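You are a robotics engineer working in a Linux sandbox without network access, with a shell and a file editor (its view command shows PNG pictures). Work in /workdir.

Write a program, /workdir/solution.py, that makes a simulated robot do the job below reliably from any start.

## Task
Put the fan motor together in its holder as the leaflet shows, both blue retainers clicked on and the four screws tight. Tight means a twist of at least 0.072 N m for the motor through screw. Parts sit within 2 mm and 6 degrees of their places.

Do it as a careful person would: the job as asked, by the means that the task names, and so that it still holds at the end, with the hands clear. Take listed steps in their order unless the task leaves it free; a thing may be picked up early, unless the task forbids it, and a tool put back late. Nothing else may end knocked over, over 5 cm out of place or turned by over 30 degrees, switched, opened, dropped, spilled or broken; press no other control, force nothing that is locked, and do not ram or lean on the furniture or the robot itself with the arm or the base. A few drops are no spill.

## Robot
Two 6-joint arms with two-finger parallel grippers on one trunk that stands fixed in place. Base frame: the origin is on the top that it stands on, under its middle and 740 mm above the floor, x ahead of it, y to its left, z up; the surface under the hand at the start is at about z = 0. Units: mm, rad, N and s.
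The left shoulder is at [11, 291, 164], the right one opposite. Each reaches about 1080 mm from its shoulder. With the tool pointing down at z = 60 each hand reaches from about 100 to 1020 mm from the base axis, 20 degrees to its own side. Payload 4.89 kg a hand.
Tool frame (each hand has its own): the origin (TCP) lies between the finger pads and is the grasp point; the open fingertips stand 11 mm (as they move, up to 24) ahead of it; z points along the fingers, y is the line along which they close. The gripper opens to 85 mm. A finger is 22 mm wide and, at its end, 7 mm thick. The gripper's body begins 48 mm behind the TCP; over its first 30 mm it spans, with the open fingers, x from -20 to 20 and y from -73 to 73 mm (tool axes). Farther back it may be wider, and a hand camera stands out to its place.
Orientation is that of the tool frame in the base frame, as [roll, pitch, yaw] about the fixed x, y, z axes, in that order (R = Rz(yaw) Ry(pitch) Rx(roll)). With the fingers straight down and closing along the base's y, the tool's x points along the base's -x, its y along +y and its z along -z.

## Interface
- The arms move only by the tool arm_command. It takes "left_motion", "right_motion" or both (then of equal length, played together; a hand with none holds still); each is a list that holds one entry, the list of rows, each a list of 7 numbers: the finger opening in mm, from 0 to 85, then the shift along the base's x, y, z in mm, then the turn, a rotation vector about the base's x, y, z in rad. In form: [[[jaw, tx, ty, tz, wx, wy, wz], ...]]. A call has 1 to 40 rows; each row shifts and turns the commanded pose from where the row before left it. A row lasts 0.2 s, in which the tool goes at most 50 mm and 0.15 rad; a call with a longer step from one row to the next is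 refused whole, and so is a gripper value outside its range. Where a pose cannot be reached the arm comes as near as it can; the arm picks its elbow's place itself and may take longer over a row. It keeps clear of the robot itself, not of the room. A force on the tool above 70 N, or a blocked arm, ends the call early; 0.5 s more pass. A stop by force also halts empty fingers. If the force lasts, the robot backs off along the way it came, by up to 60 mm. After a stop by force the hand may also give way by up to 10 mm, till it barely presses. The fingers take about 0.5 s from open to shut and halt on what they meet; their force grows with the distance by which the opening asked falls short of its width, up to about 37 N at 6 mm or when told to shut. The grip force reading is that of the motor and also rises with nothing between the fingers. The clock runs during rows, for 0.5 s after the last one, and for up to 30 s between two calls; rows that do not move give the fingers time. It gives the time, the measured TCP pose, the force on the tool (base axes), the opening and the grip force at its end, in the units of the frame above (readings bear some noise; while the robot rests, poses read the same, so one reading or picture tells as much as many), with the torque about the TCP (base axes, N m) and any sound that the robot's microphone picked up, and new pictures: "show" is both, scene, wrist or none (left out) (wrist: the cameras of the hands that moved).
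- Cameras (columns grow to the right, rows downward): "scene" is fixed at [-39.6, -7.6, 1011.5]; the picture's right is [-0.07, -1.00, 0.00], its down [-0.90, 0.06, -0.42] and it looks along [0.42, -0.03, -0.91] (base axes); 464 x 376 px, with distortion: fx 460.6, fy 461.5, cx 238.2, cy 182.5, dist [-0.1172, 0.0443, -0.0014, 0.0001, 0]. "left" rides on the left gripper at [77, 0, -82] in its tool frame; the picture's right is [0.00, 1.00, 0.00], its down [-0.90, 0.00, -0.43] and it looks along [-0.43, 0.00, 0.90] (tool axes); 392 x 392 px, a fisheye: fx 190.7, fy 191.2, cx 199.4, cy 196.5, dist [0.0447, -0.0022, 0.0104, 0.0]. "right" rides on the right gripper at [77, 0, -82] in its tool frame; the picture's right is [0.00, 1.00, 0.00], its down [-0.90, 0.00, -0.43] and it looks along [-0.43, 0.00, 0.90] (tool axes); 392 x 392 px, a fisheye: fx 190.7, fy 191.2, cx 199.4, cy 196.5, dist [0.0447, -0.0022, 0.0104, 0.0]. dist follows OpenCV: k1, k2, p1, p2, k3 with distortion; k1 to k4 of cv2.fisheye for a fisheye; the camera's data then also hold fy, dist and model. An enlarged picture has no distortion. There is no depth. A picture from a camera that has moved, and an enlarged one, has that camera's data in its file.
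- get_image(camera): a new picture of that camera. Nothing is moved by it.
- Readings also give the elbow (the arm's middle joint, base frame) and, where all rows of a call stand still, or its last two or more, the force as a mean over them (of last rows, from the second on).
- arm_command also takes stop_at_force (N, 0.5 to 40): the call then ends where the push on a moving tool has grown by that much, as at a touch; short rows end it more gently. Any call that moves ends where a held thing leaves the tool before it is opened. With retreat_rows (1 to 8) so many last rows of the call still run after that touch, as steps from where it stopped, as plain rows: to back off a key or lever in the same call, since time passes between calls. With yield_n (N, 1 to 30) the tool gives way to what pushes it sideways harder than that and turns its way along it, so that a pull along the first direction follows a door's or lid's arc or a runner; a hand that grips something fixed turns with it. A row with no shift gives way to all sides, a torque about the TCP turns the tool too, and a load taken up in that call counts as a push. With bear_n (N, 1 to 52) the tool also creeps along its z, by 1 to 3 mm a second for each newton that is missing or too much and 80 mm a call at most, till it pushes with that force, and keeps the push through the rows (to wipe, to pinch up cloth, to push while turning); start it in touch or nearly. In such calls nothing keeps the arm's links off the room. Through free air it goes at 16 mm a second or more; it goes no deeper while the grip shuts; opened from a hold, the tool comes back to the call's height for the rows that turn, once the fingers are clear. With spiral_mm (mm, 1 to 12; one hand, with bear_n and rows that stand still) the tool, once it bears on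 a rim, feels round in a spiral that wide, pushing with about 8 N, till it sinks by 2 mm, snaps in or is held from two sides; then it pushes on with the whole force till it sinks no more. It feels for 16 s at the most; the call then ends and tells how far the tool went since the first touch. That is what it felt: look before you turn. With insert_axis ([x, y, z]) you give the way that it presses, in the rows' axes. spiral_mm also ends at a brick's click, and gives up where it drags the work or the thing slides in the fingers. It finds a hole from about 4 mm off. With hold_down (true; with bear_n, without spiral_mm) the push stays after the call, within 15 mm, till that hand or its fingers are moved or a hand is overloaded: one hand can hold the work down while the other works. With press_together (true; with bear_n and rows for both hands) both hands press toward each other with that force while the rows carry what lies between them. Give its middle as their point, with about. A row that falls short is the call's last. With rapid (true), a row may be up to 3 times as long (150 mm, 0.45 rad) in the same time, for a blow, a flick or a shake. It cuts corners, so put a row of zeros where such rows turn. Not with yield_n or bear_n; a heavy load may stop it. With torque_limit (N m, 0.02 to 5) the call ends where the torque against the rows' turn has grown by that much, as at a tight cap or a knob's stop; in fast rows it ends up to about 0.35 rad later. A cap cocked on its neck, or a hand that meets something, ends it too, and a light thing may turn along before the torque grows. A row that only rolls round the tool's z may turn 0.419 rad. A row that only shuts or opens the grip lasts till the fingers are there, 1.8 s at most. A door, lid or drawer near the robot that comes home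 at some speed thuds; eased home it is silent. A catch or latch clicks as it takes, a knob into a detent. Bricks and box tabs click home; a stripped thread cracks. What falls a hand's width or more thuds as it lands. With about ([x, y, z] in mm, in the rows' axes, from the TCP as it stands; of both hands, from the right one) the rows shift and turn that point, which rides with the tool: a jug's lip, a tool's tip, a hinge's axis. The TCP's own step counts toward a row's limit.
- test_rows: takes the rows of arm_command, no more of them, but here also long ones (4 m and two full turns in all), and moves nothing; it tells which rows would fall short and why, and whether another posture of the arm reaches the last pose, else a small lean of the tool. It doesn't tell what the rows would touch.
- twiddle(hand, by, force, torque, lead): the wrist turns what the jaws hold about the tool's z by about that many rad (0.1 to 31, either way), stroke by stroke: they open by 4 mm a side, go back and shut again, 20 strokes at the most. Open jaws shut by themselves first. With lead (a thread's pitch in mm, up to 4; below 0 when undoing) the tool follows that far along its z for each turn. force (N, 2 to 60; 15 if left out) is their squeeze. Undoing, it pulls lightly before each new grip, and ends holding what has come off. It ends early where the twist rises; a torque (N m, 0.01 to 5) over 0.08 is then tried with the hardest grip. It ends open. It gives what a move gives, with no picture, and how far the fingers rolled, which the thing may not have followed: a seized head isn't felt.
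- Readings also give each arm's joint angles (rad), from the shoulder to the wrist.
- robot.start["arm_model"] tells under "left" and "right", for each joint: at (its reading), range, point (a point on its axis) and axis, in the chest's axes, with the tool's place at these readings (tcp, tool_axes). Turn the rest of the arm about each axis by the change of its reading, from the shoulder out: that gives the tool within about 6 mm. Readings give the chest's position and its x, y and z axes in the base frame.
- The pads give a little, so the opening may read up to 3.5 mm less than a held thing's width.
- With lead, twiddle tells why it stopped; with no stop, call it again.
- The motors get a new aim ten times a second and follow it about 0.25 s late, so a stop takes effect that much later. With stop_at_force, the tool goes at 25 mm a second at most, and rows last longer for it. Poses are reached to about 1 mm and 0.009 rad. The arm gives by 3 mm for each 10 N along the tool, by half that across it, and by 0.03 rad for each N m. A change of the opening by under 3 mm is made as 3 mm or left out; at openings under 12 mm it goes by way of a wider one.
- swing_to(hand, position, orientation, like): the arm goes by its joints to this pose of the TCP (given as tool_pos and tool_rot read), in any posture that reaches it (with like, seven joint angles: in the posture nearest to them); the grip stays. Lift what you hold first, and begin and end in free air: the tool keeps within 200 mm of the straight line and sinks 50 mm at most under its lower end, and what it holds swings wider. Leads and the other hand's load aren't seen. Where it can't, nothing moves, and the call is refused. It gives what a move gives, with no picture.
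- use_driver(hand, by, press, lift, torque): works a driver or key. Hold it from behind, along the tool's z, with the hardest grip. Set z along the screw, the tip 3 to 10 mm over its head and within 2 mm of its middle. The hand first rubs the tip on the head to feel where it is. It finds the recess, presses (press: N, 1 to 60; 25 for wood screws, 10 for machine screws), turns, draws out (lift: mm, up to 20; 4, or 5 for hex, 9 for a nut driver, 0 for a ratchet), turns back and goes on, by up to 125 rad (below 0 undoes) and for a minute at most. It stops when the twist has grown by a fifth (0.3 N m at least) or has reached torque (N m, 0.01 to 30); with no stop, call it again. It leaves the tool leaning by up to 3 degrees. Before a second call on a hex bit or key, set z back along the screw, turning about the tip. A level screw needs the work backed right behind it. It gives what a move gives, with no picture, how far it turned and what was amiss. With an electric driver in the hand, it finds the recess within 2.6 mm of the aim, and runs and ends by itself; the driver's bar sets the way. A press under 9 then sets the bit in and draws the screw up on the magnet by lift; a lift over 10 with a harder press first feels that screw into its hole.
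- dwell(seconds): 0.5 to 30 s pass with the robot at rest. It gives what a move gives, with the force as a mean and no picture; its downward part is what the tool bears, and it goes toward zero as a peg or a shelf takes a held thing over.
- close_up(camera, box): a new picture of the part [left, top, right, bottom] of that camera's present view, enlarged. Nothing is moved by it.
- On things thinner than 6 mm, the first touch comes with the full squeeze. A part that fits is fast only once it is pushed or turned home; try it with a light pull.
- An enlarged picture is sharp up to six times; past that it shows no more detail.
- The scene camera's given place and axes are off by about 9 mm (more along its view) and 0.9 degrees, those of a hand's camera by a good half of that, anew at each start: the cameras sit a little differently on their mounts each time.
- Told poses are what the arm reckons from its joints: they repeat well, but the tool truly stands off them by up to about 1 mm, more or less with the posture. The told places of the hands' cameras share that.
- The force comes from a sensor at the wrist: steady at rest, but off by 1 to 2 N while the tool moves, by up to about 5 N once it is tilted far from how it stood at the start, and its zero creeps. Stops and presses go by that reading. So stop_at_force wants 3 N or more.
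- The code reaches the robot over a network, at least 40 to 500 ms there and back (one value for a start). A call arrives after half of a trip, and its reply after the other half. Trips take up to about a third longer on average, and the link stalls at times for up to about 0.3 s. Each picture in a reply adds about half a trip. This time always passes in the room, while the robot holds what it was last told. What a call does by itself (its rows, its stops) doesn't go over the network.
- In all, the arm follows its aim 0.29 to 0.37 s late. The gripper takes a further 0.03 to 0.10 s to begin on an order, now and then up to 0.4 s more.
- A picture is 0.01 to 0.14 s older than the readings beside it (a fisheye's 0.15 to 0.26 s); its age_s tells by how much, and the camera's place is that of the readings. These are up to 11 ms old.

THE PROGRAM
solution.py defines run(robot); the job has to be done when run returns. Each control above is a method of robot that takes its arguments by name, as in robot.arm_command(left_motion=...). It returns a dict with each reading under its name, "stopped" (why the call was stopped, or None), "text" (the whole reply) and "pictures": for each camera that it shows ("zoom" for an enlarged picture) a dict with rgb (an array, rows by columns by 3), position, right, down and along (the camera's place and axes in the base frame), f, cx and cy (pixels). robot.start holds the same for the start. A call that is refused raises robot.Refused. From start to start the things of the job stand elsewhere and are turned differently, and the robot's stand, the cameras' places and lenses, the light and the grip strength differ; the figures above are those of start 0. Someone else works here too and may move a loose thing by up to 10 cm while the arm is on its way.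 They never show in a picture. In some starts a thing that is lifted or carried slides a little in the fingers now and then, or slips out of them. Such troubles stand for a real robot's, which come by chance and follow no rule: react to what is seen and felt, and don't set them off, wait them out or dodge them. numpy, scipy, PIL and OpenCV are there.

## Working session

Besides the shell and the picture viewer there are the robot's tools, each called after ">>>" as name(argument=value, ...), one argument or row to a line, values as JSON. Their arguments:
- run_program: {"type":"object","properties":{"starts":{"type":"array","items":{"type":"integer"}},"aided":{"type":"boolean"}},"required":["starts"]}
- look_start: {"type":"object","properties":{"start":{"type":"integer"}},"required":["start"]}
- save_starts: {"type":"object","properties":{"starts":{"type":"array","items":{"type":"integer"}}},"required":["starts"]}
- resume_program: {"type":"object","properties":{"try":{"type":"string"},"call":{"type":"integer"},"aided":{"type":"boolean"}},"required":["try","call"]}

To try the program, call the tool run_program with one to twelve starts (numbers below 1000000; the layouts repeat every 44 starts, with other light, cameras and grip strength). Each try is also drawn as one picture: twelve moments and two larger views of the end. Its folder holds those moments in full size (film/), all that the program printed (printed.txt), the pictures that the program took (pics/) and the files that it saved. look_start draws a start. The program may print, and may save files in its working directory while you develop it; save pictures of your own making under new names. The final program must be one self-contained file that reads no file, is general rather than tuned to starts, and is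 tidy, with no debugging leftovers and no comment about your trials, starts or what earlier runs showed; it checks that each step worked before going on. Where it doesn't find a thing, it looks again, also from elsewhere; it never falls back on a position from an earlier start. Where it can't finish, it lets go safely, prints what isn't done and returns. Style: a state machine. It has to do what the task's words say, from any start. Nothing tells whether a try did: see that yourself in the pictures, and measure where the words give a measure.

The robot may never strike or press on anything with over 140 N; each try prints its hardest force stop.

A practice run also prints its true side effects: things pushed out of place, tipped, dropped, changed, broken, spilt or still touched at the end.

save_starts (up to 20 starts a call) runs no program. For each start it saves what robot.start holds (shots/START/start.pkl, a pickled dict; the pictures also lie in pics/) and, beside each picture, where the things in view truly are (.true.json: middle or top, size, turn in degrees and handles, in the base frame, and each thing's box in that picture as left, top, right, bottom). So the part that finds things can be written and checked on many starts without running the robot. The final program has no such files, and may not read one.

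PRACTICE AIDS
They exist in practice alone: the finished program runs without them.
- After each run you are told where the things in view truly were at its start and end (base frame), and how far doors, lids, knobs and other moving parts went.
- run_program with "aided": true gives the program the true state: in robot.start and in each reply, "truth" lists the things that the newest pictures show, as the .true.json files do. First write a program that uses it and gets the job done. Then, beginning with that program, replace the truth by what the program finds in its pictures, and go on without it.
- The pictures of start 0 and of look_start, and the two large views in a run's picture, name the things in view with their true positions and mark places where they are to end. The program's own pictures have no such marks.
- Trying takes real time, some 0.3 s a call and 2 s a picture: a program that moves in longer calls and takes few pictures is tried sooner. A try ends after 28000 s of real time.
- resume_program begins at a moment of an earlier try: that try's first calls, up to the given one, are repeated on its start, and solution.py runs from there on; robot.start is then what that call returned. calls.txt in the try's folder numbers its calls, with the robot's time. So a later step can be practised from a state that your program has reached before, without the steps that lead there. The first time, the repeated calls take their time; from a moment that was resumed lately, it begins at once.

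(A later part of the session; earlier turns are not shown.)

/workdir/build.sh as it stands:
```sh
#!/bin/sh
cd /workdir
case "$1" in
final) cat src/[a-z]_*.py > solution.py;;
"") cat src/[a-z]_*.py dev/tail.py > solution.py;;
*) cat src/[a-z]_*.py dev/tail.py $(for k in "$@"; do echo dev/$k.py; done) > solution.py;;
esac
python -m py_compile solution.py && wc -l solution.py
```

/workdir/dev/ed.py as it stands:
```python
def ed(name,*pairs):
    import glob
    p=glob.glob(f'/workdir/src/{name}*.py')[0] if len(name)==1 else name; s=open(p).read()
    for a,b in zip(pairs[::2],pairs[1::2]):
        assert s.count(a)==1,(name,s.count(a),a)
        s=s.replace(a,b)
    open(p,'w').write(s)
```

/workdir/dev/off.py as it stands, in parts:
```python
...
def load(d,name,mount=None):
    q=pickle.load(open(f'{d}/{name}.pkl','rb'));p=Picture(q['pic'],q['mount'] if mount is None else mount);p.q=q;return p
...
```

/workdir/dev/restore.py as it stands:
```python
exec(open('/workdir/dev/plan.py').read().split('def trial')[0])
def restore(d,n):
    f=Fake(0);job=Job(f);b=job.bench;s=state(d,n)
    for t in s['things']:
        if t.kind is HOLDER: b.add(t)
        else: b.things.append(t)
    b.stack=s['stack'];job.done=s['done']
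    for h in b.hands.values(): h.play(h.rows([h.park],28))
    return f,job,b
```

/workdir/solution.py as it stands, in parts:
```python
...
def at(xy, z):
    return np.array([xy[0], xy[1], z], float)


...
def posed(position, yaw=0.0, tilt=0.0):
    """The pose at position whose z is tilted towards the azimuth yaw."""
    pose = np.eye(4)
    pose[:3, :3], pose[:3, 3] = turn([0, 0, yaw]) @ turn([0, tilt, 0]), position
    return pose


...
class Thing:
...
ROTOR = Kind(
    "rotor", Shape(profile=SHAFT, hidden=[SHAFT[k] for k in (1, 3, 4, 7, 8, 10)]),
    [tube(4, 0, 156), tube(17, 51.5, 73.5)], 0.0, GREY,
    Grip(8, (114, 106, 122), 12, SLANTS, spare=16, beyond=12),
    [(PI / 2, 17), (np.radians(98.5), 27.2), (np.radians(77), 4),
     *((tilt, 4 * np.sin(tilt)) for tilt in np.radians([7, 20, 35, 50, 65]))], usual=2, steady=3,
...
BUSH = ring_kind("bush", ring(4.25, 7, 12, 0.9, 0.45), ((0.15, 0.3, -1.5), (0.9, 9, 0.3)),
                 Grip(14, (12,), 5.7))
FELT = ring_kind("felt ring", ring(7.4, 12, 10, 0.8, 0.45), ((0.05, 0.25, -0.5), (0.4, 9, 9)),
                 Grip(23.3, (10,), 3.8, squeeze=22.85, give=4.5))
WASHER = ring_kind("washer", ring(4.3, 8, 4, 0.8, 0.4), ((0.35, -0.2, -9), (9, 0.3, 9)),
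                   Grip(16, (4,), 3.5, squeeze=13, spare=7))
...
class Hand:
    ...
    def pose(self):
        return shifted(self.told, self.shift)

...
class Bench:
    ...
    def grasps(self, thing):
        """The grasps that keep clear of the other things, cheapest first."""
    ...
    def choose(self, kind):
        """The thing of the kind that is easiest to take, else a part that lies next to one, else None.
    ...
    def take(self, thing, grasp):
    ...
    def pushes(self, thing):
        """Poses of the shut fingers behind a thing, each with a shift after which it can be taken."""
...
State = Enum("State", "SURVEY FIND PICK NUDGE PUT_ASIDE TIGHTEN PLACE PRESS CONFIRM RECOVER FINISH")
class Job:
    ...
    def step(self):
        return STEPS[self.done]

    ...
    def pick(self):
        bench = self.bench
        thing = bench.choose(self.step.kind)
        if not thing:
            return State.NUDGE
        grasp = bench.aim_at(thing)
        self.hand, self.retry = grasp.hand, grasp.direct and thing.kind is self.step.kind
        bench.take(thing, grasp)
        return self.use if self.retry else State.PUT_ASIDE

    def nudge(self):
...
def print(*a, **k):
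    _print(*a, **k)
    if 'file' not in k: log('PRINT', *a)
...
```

```bash
cd /workdir && grep -B8 -A6 "pick: the rotor is not where" runs/034_start107/log.txt | cut -c1-200 | grep -v "STATE" | head -12; grep "load .*rotor foot" runs/034_start107/log.txt | cut -c1-230; python - <<'EOF'
from PIL import Image, ImageDraw
import glob, json, numpy as np
S=260
num=lambda f:int(f.split('/')[-1].split('_')[0])
rows=[]
for run in ('040_start128','041_start133','041_start136','036_start40'):
    fs=sorted(glob.glob(f'runs/{run}/pics/*_zoom.png'), key=num)
    # close views with a wide field, after the survey: those of the held or lying rotor
    a=[f for f in fs if 330<num(f)<620 and json.load(open(f[:-3]+'json'))['f']<420 and json.load(open(f[:-3]+'json'))['position'][2]<330]
    rows.append(a[:7])
M=Image.new('RGB',(7*S,len(rows)*S)); D=ImageDraw.Draw(M)
for r,row in enumerate(rows):
    for k,f in enumerate(row):
        M.paste(Image.open(f).convert('RGB').resize((S,S),Image.LANCZOS),(k*S,r*S)); D.text((k*S+2,r*S+2),f.split('start')[1].split('/')[0]+':'+str(num(f)),fill='yellow')
M.save('/tmp/m.png')
EOF
```

```text
 665 1324.6 grasp left [455.01  13.44  25.86] [-108.69  -45.03] held [80.61  0.   93.09] 
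 666 1327.0    . arm l 9 {'stop_at_force': 5} [455.   13.   44.2] [-109.  -45.] F [-0.8  0.   0.4] w 24.1 g 0.0   
 667 1333.2    . arm l 27 {'stop_at_force': 4} [454.9  13.2  24.7] [-109.  -45.] F [-0.8 -0.1  0.6] w 24.4 g 0.1 TOUCH  
 668 1334.4    . arm l 2  [454.8  13.1  24.9] [-109.  -45.] F [-0.7 -0.5  1. ] w 8.1 g 41.0   
 669 1336.5    . arm l 7  [455.2  13.5  84. ] [-109.  -45.] F [-0.4  0.1 -2.1] w 8.1 g 40.6   
 669 1336.5   nominal [81.71  0.   92.84]
 670 1336.5   follow 0.44 [82.56  0.39 92.1 ]
 670 1336.5 load left in tool [81.71  0.   92.84] rotor foot [494.64 130.21  75.71] mid [469.6   56.33  75.98] yaw -59.2 tilt 89.8 sc 1.00 | TRUE [470.0, 57.0, 76.0] yaw -19.0 tilt 90 z [59.0, 94.0] d
 670 1336.5 PRINT pick: the rotor is not where the fingers took it
 671 1337.8    . arm l 2  [455.2  13.7  85.5] [-109.  -45.] F [-0.8  0.2 -2.1] w 8.1 g 41.0   
 673 1343.8    . arm l 25  [323.4  81.7 229.3] [-112.   45.] F [-0.3  2.6 -2.3] w 8.1 g 40.8   
 673 1343.8   nominal [81.71  0.   92.84]
 670 1336.5 load left in tool [81.71  0.   92.84] rotor foot [494.64 130.21  75.71] mid [469.6   56.33  75.98] yaw -59.2 tilt 89.8 sc 1.00 | TRUE [470.0, 57.0, 76.0] yaw -19.0 tilt 90 z [59.0, 94.0] d=[-0.4  -0.67 -0.02]
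 674 1343.8 load left in tool [83.23  0.27 92.77] rotor foot [320.93  75.37 104.84] mid [320.82  75.22 182.84] yaw -112.2 tilt 0.1 sc 0.84 | TRUE [321.0, 75.0, 184.0] yaw -23.0 tilt 1 z [106.0, 262.0] d=[-0.18  0.22 -1.16]
```

View /tmp/m.png

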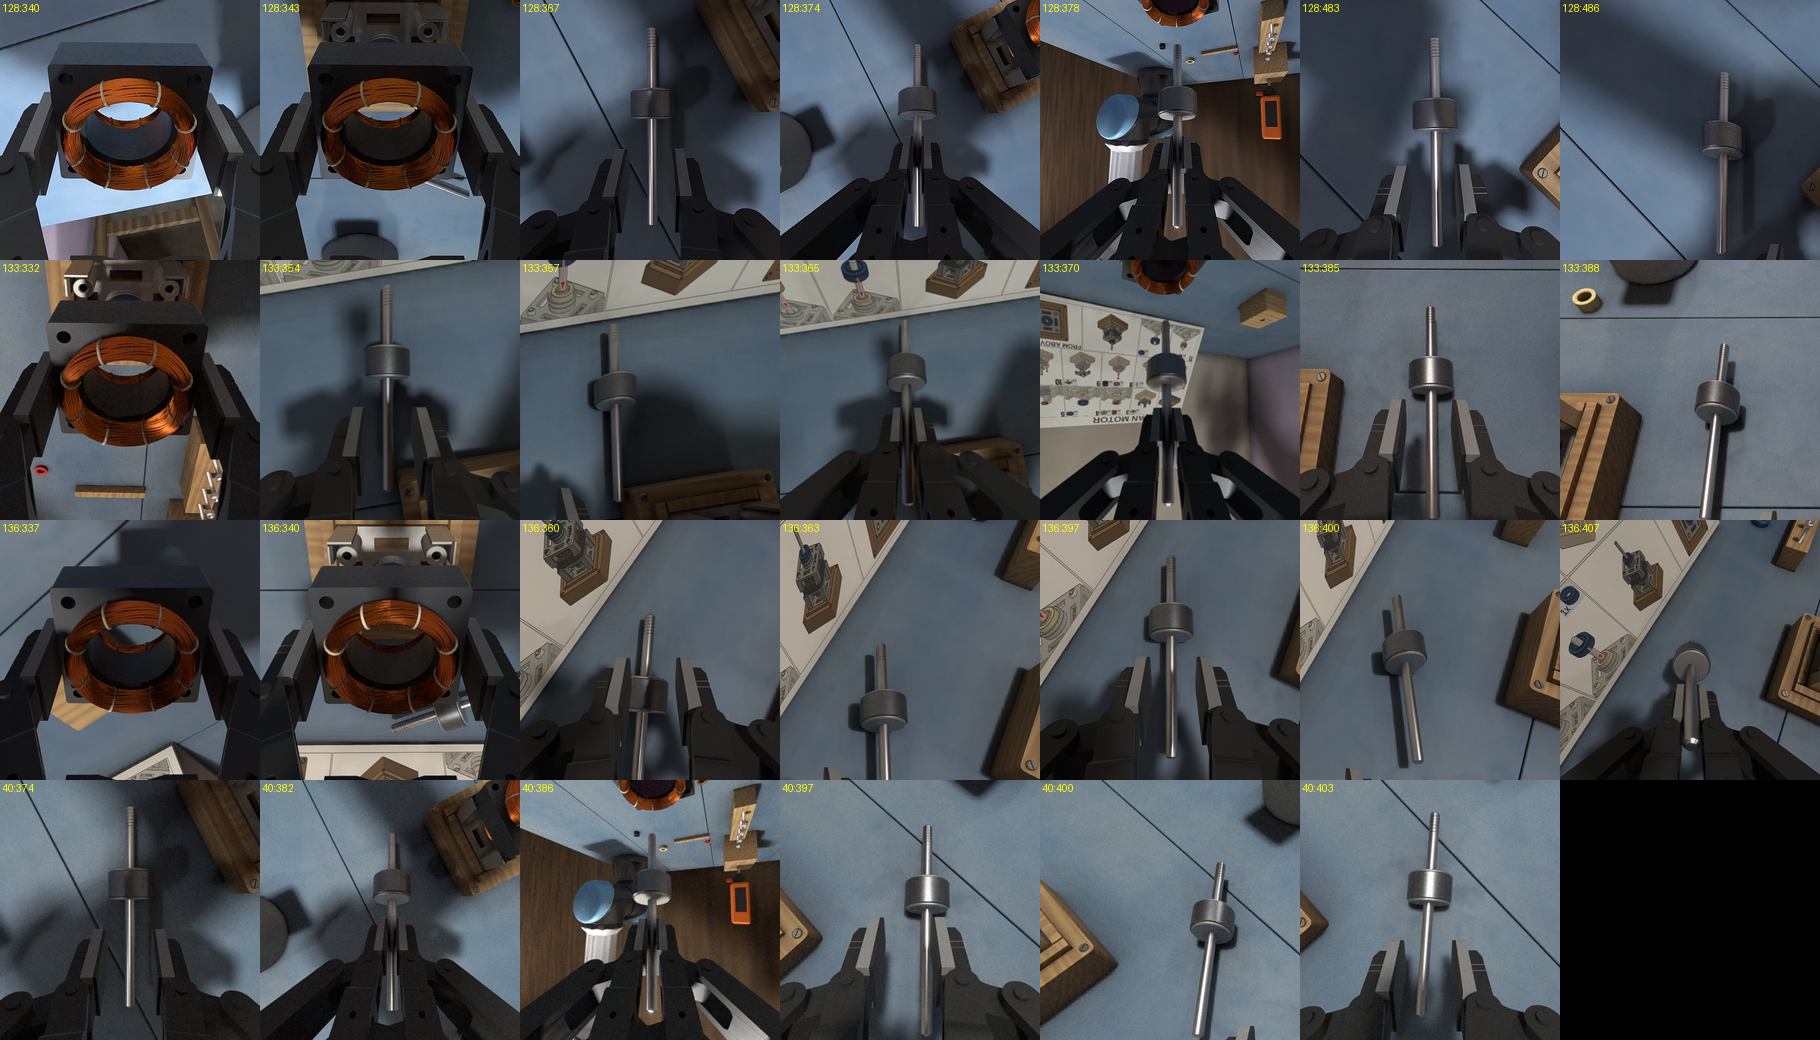

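```bash
cd /workdir && python - <<'EOF'
exec(open('/workdir/dev/ed.py').read())
ed('f', '''        self.hand, self.retry = grasp.hand, grasp.direct and thing.kind is self.step.kind
        bench.take(thing, grasp)
        return self.use if self.retry else State.PUT_ASIDE
''', '''        usable = grasp.direct and thing.kind is self.step.kind
        self.hand, self.retry = grasp.hand, usable and thing.kind is not ROTOR    # it can swing in the pads
        bench.take(thing, grasp)
        return self.use if usable else State.PUT_ASIDE
''')
EOF
awk 'length>110{print FILENAME": "FNR": "length}' src/*.py
cat > /tmp/push.py <<'EOF'
exec(open('/workdir/dev/restore.py').read())
f,job,b=restore('035_start112',200)
b.stack=b.stack[:1]; c=b.stack[0].pose[:3,3]
th=Thing(BUSH,posed(at(c,34.3)+[25.3,-7,0])); b.things.append(th); print('on plate',next(b.grasps(th),None)); b.things.remove(th)
th=Thing(FELT,posed(at(c,40))); b.things.append(th); print('choose',b.choose(BUSH).kind.name, b.choose(FELT) is th); b.things.remove(th)
print('choose',b.choose(BUSH).kind.name)
th=Thing(WASHER,posed(at(c,0)+[-64,0,0])); t0=time.time(); p=next(b.pushes(th),None); print('push',p and p[1],time.time()-t0)
print('graspable',[(t.kind.name,bool(next(b.grasps(t),None))) for t in b.things if t.kind.grip])
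EOF
OMP_NUM_THREADS=1 timeout 400 python -u /tmp/push.py 2>&1 | tail; ./build.sh final; python -m pyflakes solution.py 2>&1 | head -5; cp solution.py /tmp/final_046.py; rm -rf /tmp/src_046; cp -r src /tmp/src_046; diff /tmp/final_040.py solution.py | grep -c '^[<>]'
```

```text
on plate None
choose felt ring True
choose bush
push [ 0. 36.  0.] 3.213528871536255
graspable [('driver', True), ('screw', True), ('screw', True), ('screw', True), ('screw', True), ('stator', True), ('front end shield', True), ('rotor', True), ('retainer', True), ('retainer', True), ('felt ring', True), ('washer', True), ('washer', True), ('bush', True), ('sleeve', True)]
1889 solution.py
python3.13: No module named pyflakes
52
```

```bash
cd /workdir && cmp solution.py /tmp/final_046.py && echo "final build in place" && ls runs | tail -3
```

```text
final build in place
042_start134
043_start134
045_start134
```

>>> run_program(
  starts=[144,145,146,147,148,149,150,151,152,153,154,155],
  aided=false,
)

```text
start 144: the program ran to its end; ended at 2371 s after 1063 calls; force stops 0; side effects: none; picture: runs/046_start144/film.png
truly, at the start (base frame, mm): rear end shield middle [442.0, 62.0, 17.0], turned -169.0 degrees; wound stator middle [183.0, 59.0, 21.0], turned -21.0 degrees; front end shield middle [536.0, 292.0, 18.0], turned -34.0 degrees; motor rotor middle [321.0, 76.0, 17.0], turned -97.0 degrees; black spacer sleeve middle [358.0, 133.0, 5.0], turned 8.0 degrees; oil felt ring middle [430.0, -115.0, 5.0], turned -74.0 degrees; bronze bush middle [261.0, -257.0, 6.0], turned -100.0 degrees; red thrust washer middle [166.0, -258.0, 2.0], turned -122.0 degrees; oil felt ring middle [292.0, -158.0, 5.0], turned 43.0 degrees; bronze bush middle [461.0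, -25.0, 6.0], turned 24.0 degrees; red thrust washer middle [301.0, -245.0, 2.0], turned -87.0 degrees; blue bearing retainer middle [218.0, -299.0, 5.0], turned -67.0 degrees; blue bearing retainer middle [519.0, -297.0, 5.0], turned 127.0 degrees; motor through screw middle [410.0, -190.0, 30.0], turned -90.0 degrees; motor through screw middle [410.0, -220.0, 30.0], turned -90.0 degrees; motor through screw middle [410.0, -250.0, 30.0], turned -90.0 degrees
truly, at the end (base frame, mm): rear end shield middle [320.0, -25.0, 47.0], turned -180.0 degrees; wound stator middle [320.0, -25.0, 70.0], turned 0.0 degrees; front end shield middle [320.0, -25.0, 93.0], turned 0.0 degrees; motor rotor middle [320.0, -25.0, 86.0], turned -33.0 degrees; black spacer sleeve middle [319.0, -25.0, 86.0], turned -22.0 degrees; oil felt ring middle [319.0, -25.0, 45.0], turned -89.0 degrees; bronze bush middle [320.0, -25.0, 112.0], turned -150.0 degrees; red thrust washer middle [320.0, -25.0, 93.0], turned -162.0 degrees; oil felt ring middle [320.0, -25.0, 111.0], turned 45.0 degrees; bronze bush middle [319.0, -25.0, 46.0], turned 30.0 degrees; red thrust washer middle [319.0, -25.0, 56.0], turned -89.0 degrees; blue bearing retainer middle [320.0, -25.0, 116.0], turned -96.0 degrees; blue bearing retainer middle [320.0, -25.0, 51.0], turned 126.0 degrees; motor through screw middle [295.0, 0.0, 78.0], turned -5.0 degrees; motor through screw middle [344.0, -49.0, 78.0], turned 173.0 degrees; motor through screw middle [344.0, 0.0, 78.0], turned 8.0 degrees
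pick: the felt ring is not where the fingers took it
pick: the felt ring is no longer where it was seen
pick: the rotor is not where the fingers took it
place: the bush slipped out of the left hand
confirm: the bush does not sit in its place

start 145: the program ran to its end; ended at 1720 s after 894 calls; force stops 0; side effects: none; picture: runs/046_start145/film.png
truly, at the start (base frame, mm): rear end shield middle [337.0, 70.0, 17.0], turned 160.0 degrees; wound stator middle [171.0, 330.0, 21.0], turned 165.0 degrees; front end shield middle [422.0, 266.0, 18.0], turned 20.0 degrees; motor rotor middle [374.0, -35.0, 17.0], turned -58.0 degrees; black spacer sleeve middle [111.0, -135.0, 5.0], turned -110.0 degrees; oil felt ring middle [264.0, -161.0, 5.0], turned 129.0 degrees; bronze bush middle [238.0, -117.0, 6.0], turned -69.0 degrees; red thrust washer middle [107.0, -251.0, 2.0], turned -118.0 degrees; oil felt ring middle [237.0, 175.0, 5.0], turned 171.0 degrees; bronze bush middle [221.0, -160.0, 6.0], turned 47.0 degrees; red thrust washer middle [226.0, -232.0, 2.0], turned -92.0 degrees; blue bearing retainer middle [242.0, 58.0, 5.0], turned -56.0 degrees; blue bearing retainer middle [397.0, -59.0, 5.0], turned 78.0 degrees; motor through screw middle [310.0, -190.0, 30.0], turned -90.0 degrees; motor through screw middle [310.0, -220.0, 30.0], turned -90.0 degrees; motor through screw middle [310.0, -250.0, 30.0], turned -90.0 degrees
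truly, at the end (base frame, mm): rear end shield middle [220.0, -25.0, 47.0], turned -180.0 degrees; wound stator middle [220.0, -25.0, 70.0], turned -180.0 degrees; front end shield middle [219.0, -24.0, 93.0], turned 1.0 degrees; motor rotor middle [220.0, -25.0, 86.0], turned -47.0 degrees; oil felt ring middle [220.0, -24.0, 111.0], turned 147.0 degrees; bronze bush middle [220.0, -25.0, 112.0], turned -68.0 degrees; oil felt ring middle [220.0, -25.0, 45.0], turned 172.0 degrees; bronze bush middle [220.0, -25.0, 46.0], turned 50.0 degrees; red thrust washer middle [220.0, -25.0, 56.0], turned -74.0 degrees; blue bearing retainer middle [220.0, -25.0, 51.0], turned -56.0 degrees; blue bearing retainer middle [219.0, -24.0, 116.0], turned 48.0 degrees; motor through screw middle [195.0, -49.0, 78.0], turned -125.0 degrees; motor through screw middle [195.0, 0.0, 78.0], turned -15.0 degrees; motor through screw middle [244.0, 0.0, 78.0], turned -91.0 degrees; motor through screw middle [244.0, -49.0, 78.0], turned -162.0 degrees; electric cross screwdriver middle [321.0, -384.0, 159.0], turned -90.0 degrees
pick: the rotor is no longer where it was seen

start 146: the program ran to its end; ended at 1973 s after 1000 calls; force stops 0; side effects: none; picture: runs/046_start146/film.png
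truly, at the start (base frame, mm): rear end shield middle [238.0, -53.0, 17.0], turned 21.0 degrees; wound stator middle [431.0, 205.0, 21.0], turned 84.0 degrees; front end shield middle [113.0, 121.0, 18.0], turned -10.0 degrees; motor rotor middle [482.0, 296.0, 17.0], turned 104.0 degrees; black spacer sleeve middle [473.0, 30.0, 5.0], turned -50.0 degrees; oil felt ring middle [250.0, 186.0, 5.0], turned -123.0 degrees; bronze bush middle [464.0, -185.0, 6.0], turned 77.0 degrees; red thrust washer middle [348.0, -139.0, 2.0], turned -95.0 degrees; oil felt ring middle [491.0, -54.0, 5.0], turned -175.0 degrees; bronze bush middle [306.0, 270.0, 6.0], turned 111.0 degrees; red thrust washer middle [297.0, -249.0, 2.0], turned -96.0 degrees; blue bearing retainer middle [385.0, -21.0, 5.0], turned 31.0 degrees; blue bearing retainer middle [263.0, -293.0, 5.0], turned -175.0 degrees; motor through screw middle [410.0, -90.0, 30.0], turned -90.0 degrees; motor through screw middle [410.0, -120.0, 30.0], turned -90.0 degrees; motor through screw middle [410.0, -150.0, 30.0], turned -90.0 degrees
truly, at the end (base frame, mm): rear end shield middle [320.0, 75.0, 47.0], turned -1.0 degrees; wound stator middle [319.0, 75.0, 70.0], turned 89.0 degrees; front end shield middle [319.0, 75.0, 93.0], turned -1.0 degrees; motor rotor middle [320.0, 75.0, 86.0], turned 56.0 degrees; black spacer sleeve middle [319.0, 76.0, 86.0], turned 57.0 degrees; oil felt ring middle [320.0, 75.0, 45.0], turned -110.0 degrees; bronze bush middle [319.0, 75.0, 112.0], turned 49.0 degrees; red thrust washer middle [320.0, 76.0, 56.0], turned -95.0 degrees; oil felt ring middle [319.0, 75.0, 111.0], turned 170.0 degrees; bronze bush middle [320.0, 76.0, 46.0], turned 75.0 degrees; red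 thrust washer middle [319.0, 76.0, 93.0], turned -93.0 degrees; blue bearing retainer middle [320.0, 75.0, 51.0], turned 30.0 degrees; blue bearing retainer middle [319.0, 75.0, 116.0], turned -176.0 degrees; motor through screw middle [296.0, 100.0, 78.0], turned -7.0 degrees; motor through screw middle [344.0, 50.0, 78.0], turned -177.0 degrees; motor through screw middle [295.0, 51.0, 78.0], turned -126.0 degrees
pick: the fingers did not close on the bush
pick: the bush is no longer where it was seen
place: the sleeve slipped out of the left hand
confirm: the sleeve does not sit in its place

start 147: the program ran to its end; ended at 1758 s after 826 calls; force stops 0; side effects: none; picture: runs/046_start147/film.png
truly, at the start (base frame, mm): rear end shield middle [310.0, 351.0, 17.0], turned -91.0 degrees; wound stator middle [365.0, 54.0, 21.0], turned 37.0 degrees; front end shield middle [71.0, 104.0, 18.0], turned -19.0 degrees; motor rotor middle [450.0, 156.0, 17.0], turned -154.0 degrees; black spacer sleeve middle [217.0, -276.0, 5.0], turned -53.0 degrees; oil felt ring middle [308.0, -152.0, 5.0], turned 41.0 degrees; bronze bush middle [404.0, -188.0, 6.0], turned 180.0 degrees; red thrust washer middle [295.0, -215.0, 2.0], turned -67.0 degrees; oil felt ring middle [371.0, -128.0, 5.0], turned 110.0 degrees; bronze bush middle [251.0, 79.0, 6.0], turned -89.0 degrees; red thrust washer middle [416.0, -247.0, 2.0], turned -51.0 degrees; blue bearing retainer middle [254.0, -361.0, 5.0], turned 178.0 degrees; blue bearing retainer middle [223.0, -178.0, 5.0], turned -39.0 degrees; motor through screw middle [360.0, -190.0, 30.0], turned -90.0 degrees; motor through screw middle [360.0, -220.0, 30.0], turned -90.0 degrees; motor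 through screw middle [360.0, -250.0, 30.0], turned -90.0 degrees
truly, at the end (base frame, mm): rear end shield middle [270.0, -25.0, 47.0], turned -90.0 degrees; wound stator middle [270.0, -25.0, 70.0], turned -1.0 degrees; front end shield middle [269.0, -25.0, 93.0], turned -91.0 degrees; motor rotor middle [269.0, -26.0, 86.0], turned 46.0 degrees; black spacer sleeve middle [269.0, -26.0, 86.0], turned -52.0 degrees; oil felt ring middle [270.0, -25.0, 45.0], turned 42.0 degrees; bronze bush middle [269.0, -25.0, 112.0], turned -180.0 degrees; red thrust washer middle [269.0, -25.0, 56.0], turned -35.0 degrees; oil felt ring middle [269.0, -26.0, 111.0], turned 65.0 degrees; bronze bush middle [269.0, -25.0, 46.0], turned -44.0 degrees; red thrust washer middle [269.0, -26.0, 93.0], turned -50.0 degrees; blue bearing retainer middle [269.0, -25.0, 116.0], turned -137.0 degrees; blue bearing retainer middle [270.0, -25.0, 51.0], turned -39.0 degrees; motor through screw middle [294.0, -1.0, 78.0], turned -108.0 degrees; motor through screw middle [245.0, -50.0, 78.0], turned -122.0 degrees; motor through screw middle [245.0, -1.0, 78.0], turned -9.0 degrees

start 148: the program ran to its end; ended at 1704 s after 905 calls; force stops 0; side effects: none; picture: runs/046_start148/film.png
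truly, at the start (base frame, mm): rear end shield middle [141.0, 42.0, 17.0], turned -178.0 degrees; wound stator middle [475.0, 383.0, 21.0], turned 154.0 degrees; front end shield middle [277.0, 393.0, 18.0], turned 107.0 degrees; motor rotor middle [427.0, 61.0, 17.0], turned 155.0 degrees; black spacer sleeve middle [480.0, -79.0, 5.0], turned -84.0 degrees; oil felt ring middle [296.0, -153.0, 5.0], turned -146.0 degrees; bronze bush middle [299.0, -292.0, 6.0], turned -79.0 degrees; red thrust washer middle [204.0, -162.0, 2.0], turned -125.0 degrees; oil felt ring middle [157.0, -95.0, 5.0], turned 4.0 degrees; bronze bush middle [173.0, -48.0, 6.0], turned 63.0 degrees; red thrust washer middle [269.0, -240.0, 2.0], turned -112.0 degrees; blue bearing retainer middle [326.0, -44.0, 5.0], turned -76.0 degrees; blue bearing retainer middle [271.0, -49.0, 5.0], turned 48.0 degrees; motor through screw middle [410.0, -90.0, 30.0], turned -90.0 degrees; motor through screw middle [410.0, -120.0, 30.0], turned -90.0 degrees; motor through screw middle [410.0, -150.0, 30.0], turned -90.0 degrees
truly, at the end (base frame, mm): rear end shield middle [320.0, 75.0, 47.0], turned 180.0 degrees; wound stator middle [320.0, 75.0, 70.0], turned 180.0 degrees; front end shield middle [320.0, 75.0, 93.0], turned 90.0 degrees; motor rotor middle [321.0, 75.0, 86.0], turned 115.0 degrees; black spacer sleeve middle [320.0, 75.0, 86.0], turned -76.0 degrees; oil felt ring middle [320.0, 75.0, 45.0], turned -151.0 degrees; bronze bush middle [321.0, 75.0, 112.0], turned -80.0 degrees; red thrust washer middle [321.0, 76.0, 56.0], turned -123.0 degrees; oil felt ring middle [320.0, 75.0, 111.0], turned -4.0 degrees; bronze bush middle [321.0, 75.0, 46.0], turned 30.0 degrees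; red thrust washer middle [320.0, 75.0, 93.0], turned -106.0 degrees; blue bearing retainer middle [320.0, 75.0, 116.0], turned -76.0 degrees; blue bearing retainer middle [320.0, 75.0, 51.0], turned 48.0 degrees; motor through screw middle [296.0, 100.0, 78.0], turned -12.0 degrees; motor through screw middle [345.0, 51.0, 78.0], turned 177.0 degrees; motor through screw middle [296.0, 51.0, 78.0], turned -133.0 degrees
pick: the fingers did not close on the sleeve
pick: the sleeve is no longer where it was seen

start 149: the program ran to its end; ended at 2137 s after 929 calls; force stops 0; side effects: none; picture: runs/046_start149/film.png
truly, at the start (base frame, mm): rear end shield middle [237.0, 158.0, 17.0], turned 11.0 degrees; wound stator middle [165.0, 27.0, 21.0], turned -105.0 degrees; front end shield middle [262.0, 339.0, 18.0], turned 165.0 degrees; motor rotor middle [416.0, 153.0, 17.0], turned 136.0 degrees; black spacer sleeve middle [166.0, -377.0, 5.0], turned 33.0 degrees; oil felt ring middle [305.0, 89.0, 5.0], turned -5.0 degrees; bronze bush middle [350.0, -224.0, 6.0], turned -6.0 degrees; red thrust washer middle [312.0, -229.0, 2.0], turned -106.0 degrees; oil felt ring middle [475.0, -97.0, 5.0], turned -76.0 degrees; bronze bush middle [417.0, 5.0, 6.0], turned -138.0 degrees; red thrust washer middle [274.0, -261.0, 2.0], turned -118.0 degrees; blue bearing retainer middle [214.0, -224.0, 5.0], turned 2.0 degrees; blue bearing retainer middle [426.0, -82.0, 5.0], turned 168.0 degrees; motor through screw middle [410.0, -190.0, 30.0], turned -90.0 degrees; motor through screw middle [410.0, -220.0, 30.0], turned -90.0 degrees; motor through screw middle [410.0, -250.0, 30.0], turned -90.0 degrees
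truly, at the end (base frame, mm): rear end shield middle [320.0, -25.0, 47.0], turned 0.0 degrees; wound stator middle [320.0, -24.0, 70.0], turned -90.0 degrees; front end shield middle [320.0, -24.0, 93.0], turned 180.0 degrees; motor rotor middle [320.0, -25.0, 86.0], turned 147.0 degrees; oil felt ring middle [320.0, -25.0, 45.0], turned 26.0 degrees; bronze bush middle [320.0, -25.0, 46.0], turned -4.0 degrees; red thrust washer middle [320.0, -24.0, 56.0], turned -69.0 degrees; oil felt ring middle [320.0, -25.0, 111.0], turned -47.0 degrees; bronze bush middle [320.0, -24.0, 112.0], turned -107.0 degrees; red thrust washer middle [320.0, -24.0, 93.0], turned -118.0 degrees; blue bearing retainer middle [320.0, -24.0, 116.0], turned 46.0 degrees; blue bearing retainer middle [320.0, -25.0, 51.0], turned 168.0 degrees; motor through screw middle [344.0, 0.0, 78.0], turned -89.0 degrees; motor through screw middle [295.0, -49.0, 78.0], turned -135.0 degrees; motor through screw middle [295.0, 0.0, 78.0], turned -11.0 degrees; motor through screw middle [344.0, -49.0, 78.0], turned -178.0 degrees
pick: the stator is no longer where it was seen
place: the screw is not where the fingers took it
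place: the screw is not where the fingers took it

start 150: the program ran to its end; ended at 1647 s after 759 calls; force stops 0; side effects: none; picture: runs/046_start150/film.png
truly, at the start (base frame, mm): rear end shield middle [120.0, 37.0, 17.0], turned -48.0 degrees; wound stator middle [418.0, 421.0, 21.0], turned -57.0 degrees; front end shield middle [279.0, 196.0, 18.0], turned 71.0 degrees; motor rotor middle [414.0, 221.0, 17.0], turned 177.0 degrees; black spacer sleeve middle [306.0, -15.0, 5.0], turned 2.0 degrees; oil felt ring middle [443.0, 119.0, 5.0], turned -19.0 degrees; bronze bush middle [374.0, -8.0, 6.0], turned 121.0 degrees; red thrust washer middle [212.0, -156.0, 2.0], turned -117.0 degrees; oil felt ring middle [200.0, -300.0, 5.0], turned 133.0 degrees; bronze bush middle [178.0, -230.0, 6.0], turned 58.0 degrees; red thrust washer middle [262.0, -153.0, 2.0], turned -76.0 degrees; blue bearing retainer middle [426.0, 60.0, 5.0], turned -33.0 degrees; blue bearing retainer middle [106.0, -108.0, 5.0], turned 152.0 degrees; motor through screw middle [360.0, -90.0, 30.0], turned -90.0 degrees; motor through screw middle [360.0, -120.0, 30.0], turned -90.0 degrees; motor through screw middle [360.0, -150.0, 30.0], turned -90.0 degrees
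truly, at the end (base frame, mm): rear end shield middle [270.0, 76.0, 47.0], turned -90.0 degrees; wound stator middle [270.0, 76.0, 70.0], turned -90.0 degrees; front end shield middle [270.0, 76.0, 93.0], turned 90.0 degrees; motor rotor middle [270.0, 76.0, 86.0], turned -24.0 degrees; black spacer sleeve middle [270.0, 76.0, 86.0], turned 17.0 degrees; oil felt ring middle [270.0, 76.0, 45.0], turned -20.0 degrees; bronze bush middle [270.0, 76.0, 46.0], turned 120.0 degrees; bronze bush middle [270.0, 76.0, 112.0], turned 89.0 degrees; red thrust washer middle [270.0, 76.0, 93.0], turned -75.0 degrees; blue bearing retainer middle [270.0, 76.0, 51.0], turned -33.0 degrees; blue bearing retainer middle [270.0, 76.0, 116.0], turned 152.0 degrees; motor through screw middle [246.0, 100.0, 78.0], turned -2.0 degrees; motor through screw middle [295.0, 51.0, 78.0], turned -169.0 degrees; motor through screw middle [246.0, 51.0, 78.0], turned -137.0 degrees; motor through screw middle [295.0, 100.0, 78.0], turned -19.0 degrees; electric cross screwdriver middle [369.0, -284.0, 159.0], turned -89.0 degrees

start 151: the program ran to its end; ended at 1913 s after 932 calls; force stops 0; side effects: none; picture: runs/046_start151/film.png
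truly, at the start (base frame, mm): rear end shield middle [170.0, 5.0, 17.0], turned -172.0 degrees; wound stator middle [280.0, 258.0, 21.0], turned 70.0 degrees; front end shield middle [273.0, 402.0, 18.0], turned 136.0 degrees; motor rotor middle [469.0, 56.0, 17.0], turned -19.0 degrees; black spacer sleeve middle [424.0, -49.0, 5.0], turned -87.0 degrees; oil felt ring middle [214.0, 167.0, 5.0], turned 125.0 degrees; bronze bush middle [339.0, 190.0, 6.0], turned -107.0 degrees; red thrust washer middle [188.0, -153.0, 2.0], turned -77.0 degrees; oil felt ring middle [496.0, -139.0, 5.0], turned -46.0 degrees; bronze bush middle [290.0, -250.0, 6.0], turned -84.0 degrees; red thrust washer middle [323.0, -246.0, 2.0], turned -100.0 degrees; blue bearing retainer middle [519.0, -270.0, 5.0], turned 24.0 degrees; blue bearing retainer middle [329.0, -69.0, 5.0], turned 44.0 degrees; motor through screw middle [410.0, -90.0, 30.0], turned -90.0 degrees; motor through screw middle [410.0, -120.0, 30.0], turned -90.0 degrees; motor through screw middle [410.0, -150.0, 30.0], turned -90.0 degrees
truly, at the end (base frame, mm): rear end shield middle [320.0, 75.0, 47.0], turned -180.0 degrees; wound stator middle [320.0, 75.0, 70.0], turned 90.0 degrees; front end shield middle [320.0, 75.0, 93.0], turned -179.0 degrees; motor rotor middle [320.0, 75.0, 86.0], turned -21.0 degrees; black spacer sleeve middle [320.0, 75.0, 86.0], turned -63.0 degrees; oil felt ring middle [320.0, 75.0, 45.0], turned 120.0 degrees; bronze bush middle [320.0, 74.0, 46.0], turned -110.0 degrees; red thrust washer middle [320.0, 75.0, 56.0], turned -78.0 degrees; oil felt ring middle [320.0, 74.0, 111.0], turned -89.0 degrees; bronze bush middle [320.0, 74.0, 112.0], turned -86.0 degrees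; red thrust washer middle [320.0, 75.0, 93.0], turned -99.0 degrees; blue bearing retainer middle [320.0, 75.0, 116.0], turned 88.0 degrees; blue bearing retainer middle [320.0, 75.0, 51.0], turned 44.0 degrees; motor through screw middle [344.0, 50.0, 78.0], turned -167.0 degrees; motor through screw middle [295.0, 99.0, 78.0], turned -6.0 degrees; motor through screw middle [295.0, 50.0, 78.0], turned -127.0 degrees
pick: the felt ring is not where the fingers took it
pick: the felt ring is no longer where it was seen

start 152: the program ran to its end; ended at 1862 s after 833 calls; force stops 0; side effects: none; picture: runs/046_start152/film.png
truly, at the start (base frame, mm): rear end shield middle [159.0, -8.0, 17.0], turned -24.0 degrees; wound stator middle [327.0, 303.0, 21.0], turned 79.0 degrees; front end shield middle [271.0, 204.0, 18.0], turned 166.0 degrees; motor rotor middle [476.0, 287.0, 17.0], turned 13.0 degrees; black spacer sleeve middle [447.0, 131.0, 5.0], turned 120.0 degrees; oil felt ring middle [193.0, 184.0, 5.0], turned 2.0 degrees; bronze bush middle [490.0, -181.0, 6.0], turned 49.0 degrees; red thrust washer middle [156.0, -251.0, 2.0], turned -55.0 degrees; oil felt ring middle [443.0, -38.0, 5.0], turned 32.0 degrees; bronze bush middle [335.0, 154.0, 6.0], turned -179.0 degrees; red thrust washer middle [253.0, -144.0, 2.0], turned -78.0 degrees; blue bearing retainer middle [223.0, -351.0, 5.0], turned -158.0 degrees; blue bearing retainer middle [330.0, -172.0, 5.0], turned 33.0 degrees; motor through screw middle [410.0, -140.0, 30.0], turned -90.0 degrees; motor through screw middle [410.0, -170.0, 30.0], turned -90.0 degrees; motor through screw middle [410.0, -200.0, 30.0], turned -90.0 degrees
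truly, at the end (base frame, mm): rear end shield middle [320.0, 25.0, 47.0], turned 0.0 degrees; wound stator middle [320.0, 25.0, 70.0], turned 90.0 degrees; front end shield middle [320.0, 25.0, 93.0], turned -180.0 degrees; motor rotor middle [320.0, 25.0, 86.0], turned -1.0 degrees; oil felt ring middle [320.0, 25.0, 111.0], turned -29.0 degrees; bronze bush middle [320.0, 25.0, 112.0], turned 49.0 degrees; red thrust washer middle [320.0, 25.0, 93.0], turned -100.0 degrees; oil felt ring middle [319.0, 25.0, 45.0], turned 28.0 degrees; bronze bush middle [320.0, 25.0, 46.0], turned 180.0 degrees; red thrust washer middle [320.0, 26.0, 56.0], turned -76.0 degrees; blue bearing retainer middle [320.0, 25.0, 116.0], turned 177.0 degrees; blue bearing retainer middle [320.0, 25.0, 51.0], turned 33.0 degrees; motor through screw middle [295.0, 1.0, 78.0], turned -125.0 degrees; motor through screw middle [296.0, 50.0, 78.0], turned -9.0 degrees; motor through screw middle [344.0, 1.0, 78.0], turned -171.0 degrees; motor through screw middle [345.0, 50.0, 78.0], turned 98.0 degrees

start 153: the program ran to its end; ended at 1775 s after 893 calls; force stops 0; side effects: none; picture: runs/046_start153/film.png
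truly, at the start (base frame, mm): rear end shield middle [444.0, 46.0, 17.0], turned -114.0 degrees; wound stator middle [235.0, 363.0, 21.0], turned -3.0 degrees; front end shield middle [97.0, 134.0, 18.0], turned 168.0 degrees; motor rotor middle [414.0, 186.0, 17.0], turned -129.0 degrees; black spacer sleeve middle [239.0, 123.0, 5.0], turned -83.0 degrees; oil felt ring middle [258.0, 194.0, 5.0], turned -101.0 degrees; bronze bush middle [209.0, -212.0, 6.0], turned -108.0 degrees; red thrust washer middle [180.0, -109.0, 2.0], turned -97.0 degrees; oil felt ring middle [494.0, -208.0, 5.0], turned -77.0 degrees; bronze bush middle [467.0, -39.0, 6.0], turned 53.0 degrees; red thrust washer middle [365.0, -148.0, 2.0], turned -79.0 degrees; blue bearing retainer middle [269.0, -93.0, 5.0], turned -16.0 degrees; blue bearing retainer middle [325.0, -77.0, 5.0], turned -152.0 degrees; motor through screw middle [410.0, -90.0, 30.0], turned -90.0 degrees; motor through screw middle [410.0, -120.0, 30.0], turned -90.0 degrees; motor through screw middle [410.0, -150.0, 30.0], turned -90.0 degrees
truly, at the end (base frame, mm): rear end shield middle [320.0, 75.0, 47.0], turned -90.0 degrees; wound stator middle [320.0, 75.0, 70.0], turned 0.0 degrees; front end shield middle [320.0, 75.0, 93.0], turned 180.0 degrees; motor rotor middle [320.0, 75.0, 86.0], turned 156.0 degrees; black spacer sleeve middle [320.0, 75.0, 86.0], turned -87.0 degrees; oil felt ring middle [320.0, 75.0, 45.0], turned -104.0 degrees; bronze bush middle [320.0, 75.0, 46.0], turned -78.0 degrees; red thrust washer middle [320.0, 75.0, 56.0], turned -93.0 degrees; oil felt ring middle [320.0, 75.0, 111.0], turned -77.0 degrees; bronze bush middle [320.0, 75.0, 112.0], turned 54.0 degrees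; red thrust washer middle [320.0, 75.0, 93.0], turned -79.0 degrees; blue bearing retainer middle [320.0, 75.0, 116.0], turned -14.0 degrees; blue bearing retainer middle [320.0, 75.0, 51.0], turned -153.0 degrees; motor through screw middle [295.0, 100.0, 78.0], turned -9.0 degrees; motor through screw middle [344.0, 51.0, 78.0], turned -165.0 degrees; motor through screw middle [295.0, 51.0, 78.0], turned -153.0 degrees
pick: the bush is no longer where it was seen

start 154: the program ran to its end; ended at 1574 s after 798 calls; force stops 0; side effects: none; picture: runs/046_start154/film.png
truly, at the start (base frame, mm): rear end shield middle [373.0, 232.0, 17.0], turned -91.0 degrees; wound stator middle [481.0, 297.0, 21.0], turned 37.0 degrees; front end shield middle [189.0, 103.0, 18.0], turned -117.0 degrees; motor rotor middle [486.0, 205.0, 17.0], turned -38.0 degrees; black spacer sleeve middle [263.0, -251.0, 5.0], turned -144.0 degrees; oil felt ring middle [344.0, -259.0, 5.0], turned 178.0 degrees; bronze bush middle [444.0, 103.0, 6.0], turned -165.0 degrees; red thrust washer middle [219.0, -115.0, 2.0], turned -119.0 degrees; oil felt ring middle [304.0, 204.0, 5.0], turned 35.0 degrees; bronze bush middle [486.0, 6.0, 6.0], turned 4.0 degrees; red thrust washer middle [363.0, -143.0, 2.0], turned -61.0 degrees; blue bearing retainer middle [250.0, -30.0, 5.0], turned 151.0 degrees; blue bearing retainer middle [158.0, -10.0, 5.0], turned 52.0 degrees; motor through screw middle [410.0, -90.0, 30.0], turned -90.0 degrees; motor through screw middle [410.0, -120.0, 30.0], turned -90.0 degrees; motor through screw middle [410.0, -150.0, 30.0], turned -90.0 degrees
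truly, at the end (base frame, mm): rear end shield middle [320.0, 75.0, 47.0], turned -90.0 degrees; wound stator middle [319.0, 75.0, 70.0], turned 0.0 degrees; front end shield middle [319.0, 75.0, 93.0], turned -90.0 degrees; motor rotor middle [319.0, 75.0, 86.0], turned -41.0 degrees; bronze bush middle [319.0, 75.0, 46.0], turned -164.0 degrees; oil felt ring middle [319.0, 75.0, 45.0], turned 96.0 degrees; bronze bush middle [319.0, 74.0, 112.0], turned 6.0 degrees; red thrust washer middle [319.0, 75.0, 93.0], turned -55.0 degrees; blue bearing retainer middle [319.0, 75.0, 116.0], turned 149.0 degrees; motor through screw middle [344.0, 51.0, 78.0], turned -176.0 degrees; motor through screw middle [295.0, 100.0, 78.0], turned 0.0 degrees; motor through screw middle [295.0, 51.0, 78.0], turned -125.0 degrees; motor through screw middle [344.0, 100.0, 78.0], turned 87.0 degrees; electric cross screwdriver middle [420.0, -283.0, 159.0], turned -90.0 degrees
pick: the felt ring is not where the fingers took it

start 155: the program ran to its end; ended at 2082 s after 895 calls; force stops 0; side effects: none; picture: runs/046_start155/film.png
truly, at the start (base frame, mm): rear end shield middle [331.0, 162.0, 17.0], turned -25.0 degrees; wound stator middle [79.0, 101.0, 21.0], turned 52.0 degrees; front end shield middle [194.0, 236.0, 18.0], turned 77.0 degrees; motor rotor middle [469.0, 122.0, 17.0], turned -141.0 degrees; black spacer sleeve middle [162.0, 36.0, 5.0], turned -95.0 degrees; oil felt ring middle [244.0, -40.0, 5.0], turned -174.0 degrees; bronze bush middle [381.0, -65.0, 6.0], turned 128.0 degrees; red thrust washer middle [145.0, -243.0, 2.0], turned -108.0 degrees; oil felt ring middle [229.0, -213.0, 5.0], turned -25.0 degrees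; bronze bush middle [372.0, -197.0, 6.0], turned 43.0 degrees; red thrust washer middle [315.0, -172.0, 2.0], turned -100.0 degrees; blue bearing retainer middle [234.0, -133.0, 5.0], turned 176.0 degrees; blue bearing retainer middle [495.0, -96.0, 5.0], turned 161.0 degrees; motor through screw middle [410.0, -140.0, 30.0], turned -90.0 degrees; motor through screw middle [410.0, -170.0, 30.0], turned -90.0 degrees; motor through screw middle [410.0, -200.0, 30.0], turned -90.0 degrees
truly, at the end (base frame, mm): rear end shield middle [320.0, 25.0, 47.0], turned 0.0 degrees; wound stator middle [320.0, 26.0, 70.0], turned 90.0 degrees; front end shield middle [320.0, 26.0, 93.0], turned 90.0 degrees; motor rotor middle [320.0, 26.0, 86.0], turned 88.0 degrees; oil felt ring middle [320.0, 25.0, 45.0], turned 142.0 degrees; bronze bush middle [320.0, 26.0, 112.0], turned 127.0 degrees; oil felt ring middle [320.0, 26.0, 111.0], turned 5.0 degrees; bronze bush middle [319.0, 25.0, 46.0], turned 47.0 degrees; red thrust washer middle [320.0, 25.0, 56.0], turned 166.0 degrees; blue bearing retainer middle [320.0, 25.0, 51.0], turned 177.0 degrees; blue bearing retainer middle [320.0, 26.0, 116.0], turned -168.0 degrees; motor through screw middle [295.0, 1.0, 78.0], turned -118.0 degrees; motor through screw middle [295.0, 50.0, 78.0], turned -1.0 degrees; motor through screw middle [344.0, 1.0, 78.0], turned -174.0 degrees; motor through screw middle [344.0, 50.0, 78.0], turned 5.0 degrees; electric cross screwdriver middle [420.0, -333.0, 159.0], turned -90.0 degrees
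place: the washer slipped out of the right hand
confirm: the washer does not sit in its place
pick: the stator is no longer where it was seen
```

```bash
cd /workdir && cmp solution.py /tmp/final_046.py && echo same; for n in 144 145 146 147 148 149 150 151 152 153 154 155; do echo -n "$n: "; grep -c use_driver runs/046_start$n/calls.txt; done; ls runs/046_start145 runs/046_start145/film | head -40; cat dev/steps_sheet.py
```

```text
same
144: 4
145: 4
146: 4
147: 4
148: 4
149: 4
150: 4
151: 4
152: 4
153: 4
154: 4
155: 4
runs/046_start145:
calls.txt
film
film.png
pics
printed.txt
solution.py

runs/046_start145/film:
00_0s.png
01_42s.png
02_95s.png
03_166s.png
04_251s.png
05_391s.png
06_544s.png
07_846s.png
08_997s.png
09_1166s.png
10_1478s.png
11_1720s.png
import sys, glob, json, numpy as np
from PIL import Image, ImageDraw
def sheet(run, holders, out, S=150):
    rows=[]
    for n,(hx,hy) in holders.items():
        seq=[]
        for f in sorted(glob.glob(f'/workdir/runs/{run}_start{n}/pics/*_zoom.json'), key=lambda f:int(f.split('/')[-1].split('_')[0])):
            c=json.load(open(f)); im=Image.open(f[:-4]+'png'); w,h=im.size
            d=np.array(c['along'])+np.array(c['right'])*(w/2-c['cx'])/c['f']+np.array(c['down'])*(h/2-c['cy'])/c['f']
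            p=np.array(c['position']); t=((np.array([hx,hy])-p[:2])@d[:2])/(d[:2]@d[:2]); q=p+t*d
            seq.append((int(f.split('/')[-1].split('_')[0]), np.hypot(q[0]-hx,q[1]-hy), q[2], c['f'], im))
        # pairs of consecutive views of the axis, three calls apart: the program's checks
        picks=[a for a,b in zip(seq,seq[1:]) if a[1]<12 and b[1]<12 and b[0]-a[0]<=4 and abs(a[2]-b[2])<25 and a[3]>700 and 25<a[2]<135]
        rows.append((n,picks))
    W=max(len(p) for _,p in rows)
    M=Image.new('RGB',(W*S,len(rows)*S)); D=ImageDraw.Draw(M)
    for r,(n,picks) in enumerate(rows):
        for k,a in enumerate(picks):
            M.paste(a[4].convert('RGB').resize((S,S),Image.LANCZOS),(k*S,r*S)); D.text((k*S+2,r*S+2),f'{n}:{a[0]}',fill='yellow')
    M.save(out); print(M.size)
if __name__=='__main__':
    sheet(sys.argv[1], eval(sys.argv[2]), sys.argv[3])
```

```bash
cd /workdir && python dev/steps_sheet.py 046 "{145:(220,-25),149:(320,-25),150:(270,75),152:(320,25),154:(320,75),155:(320,25)}" /tmp/s.png; cat runs/046_start145/printed.txt | head -80
```

```text
(2550, 900)
pick: the rotor is no longer where it was seen
```

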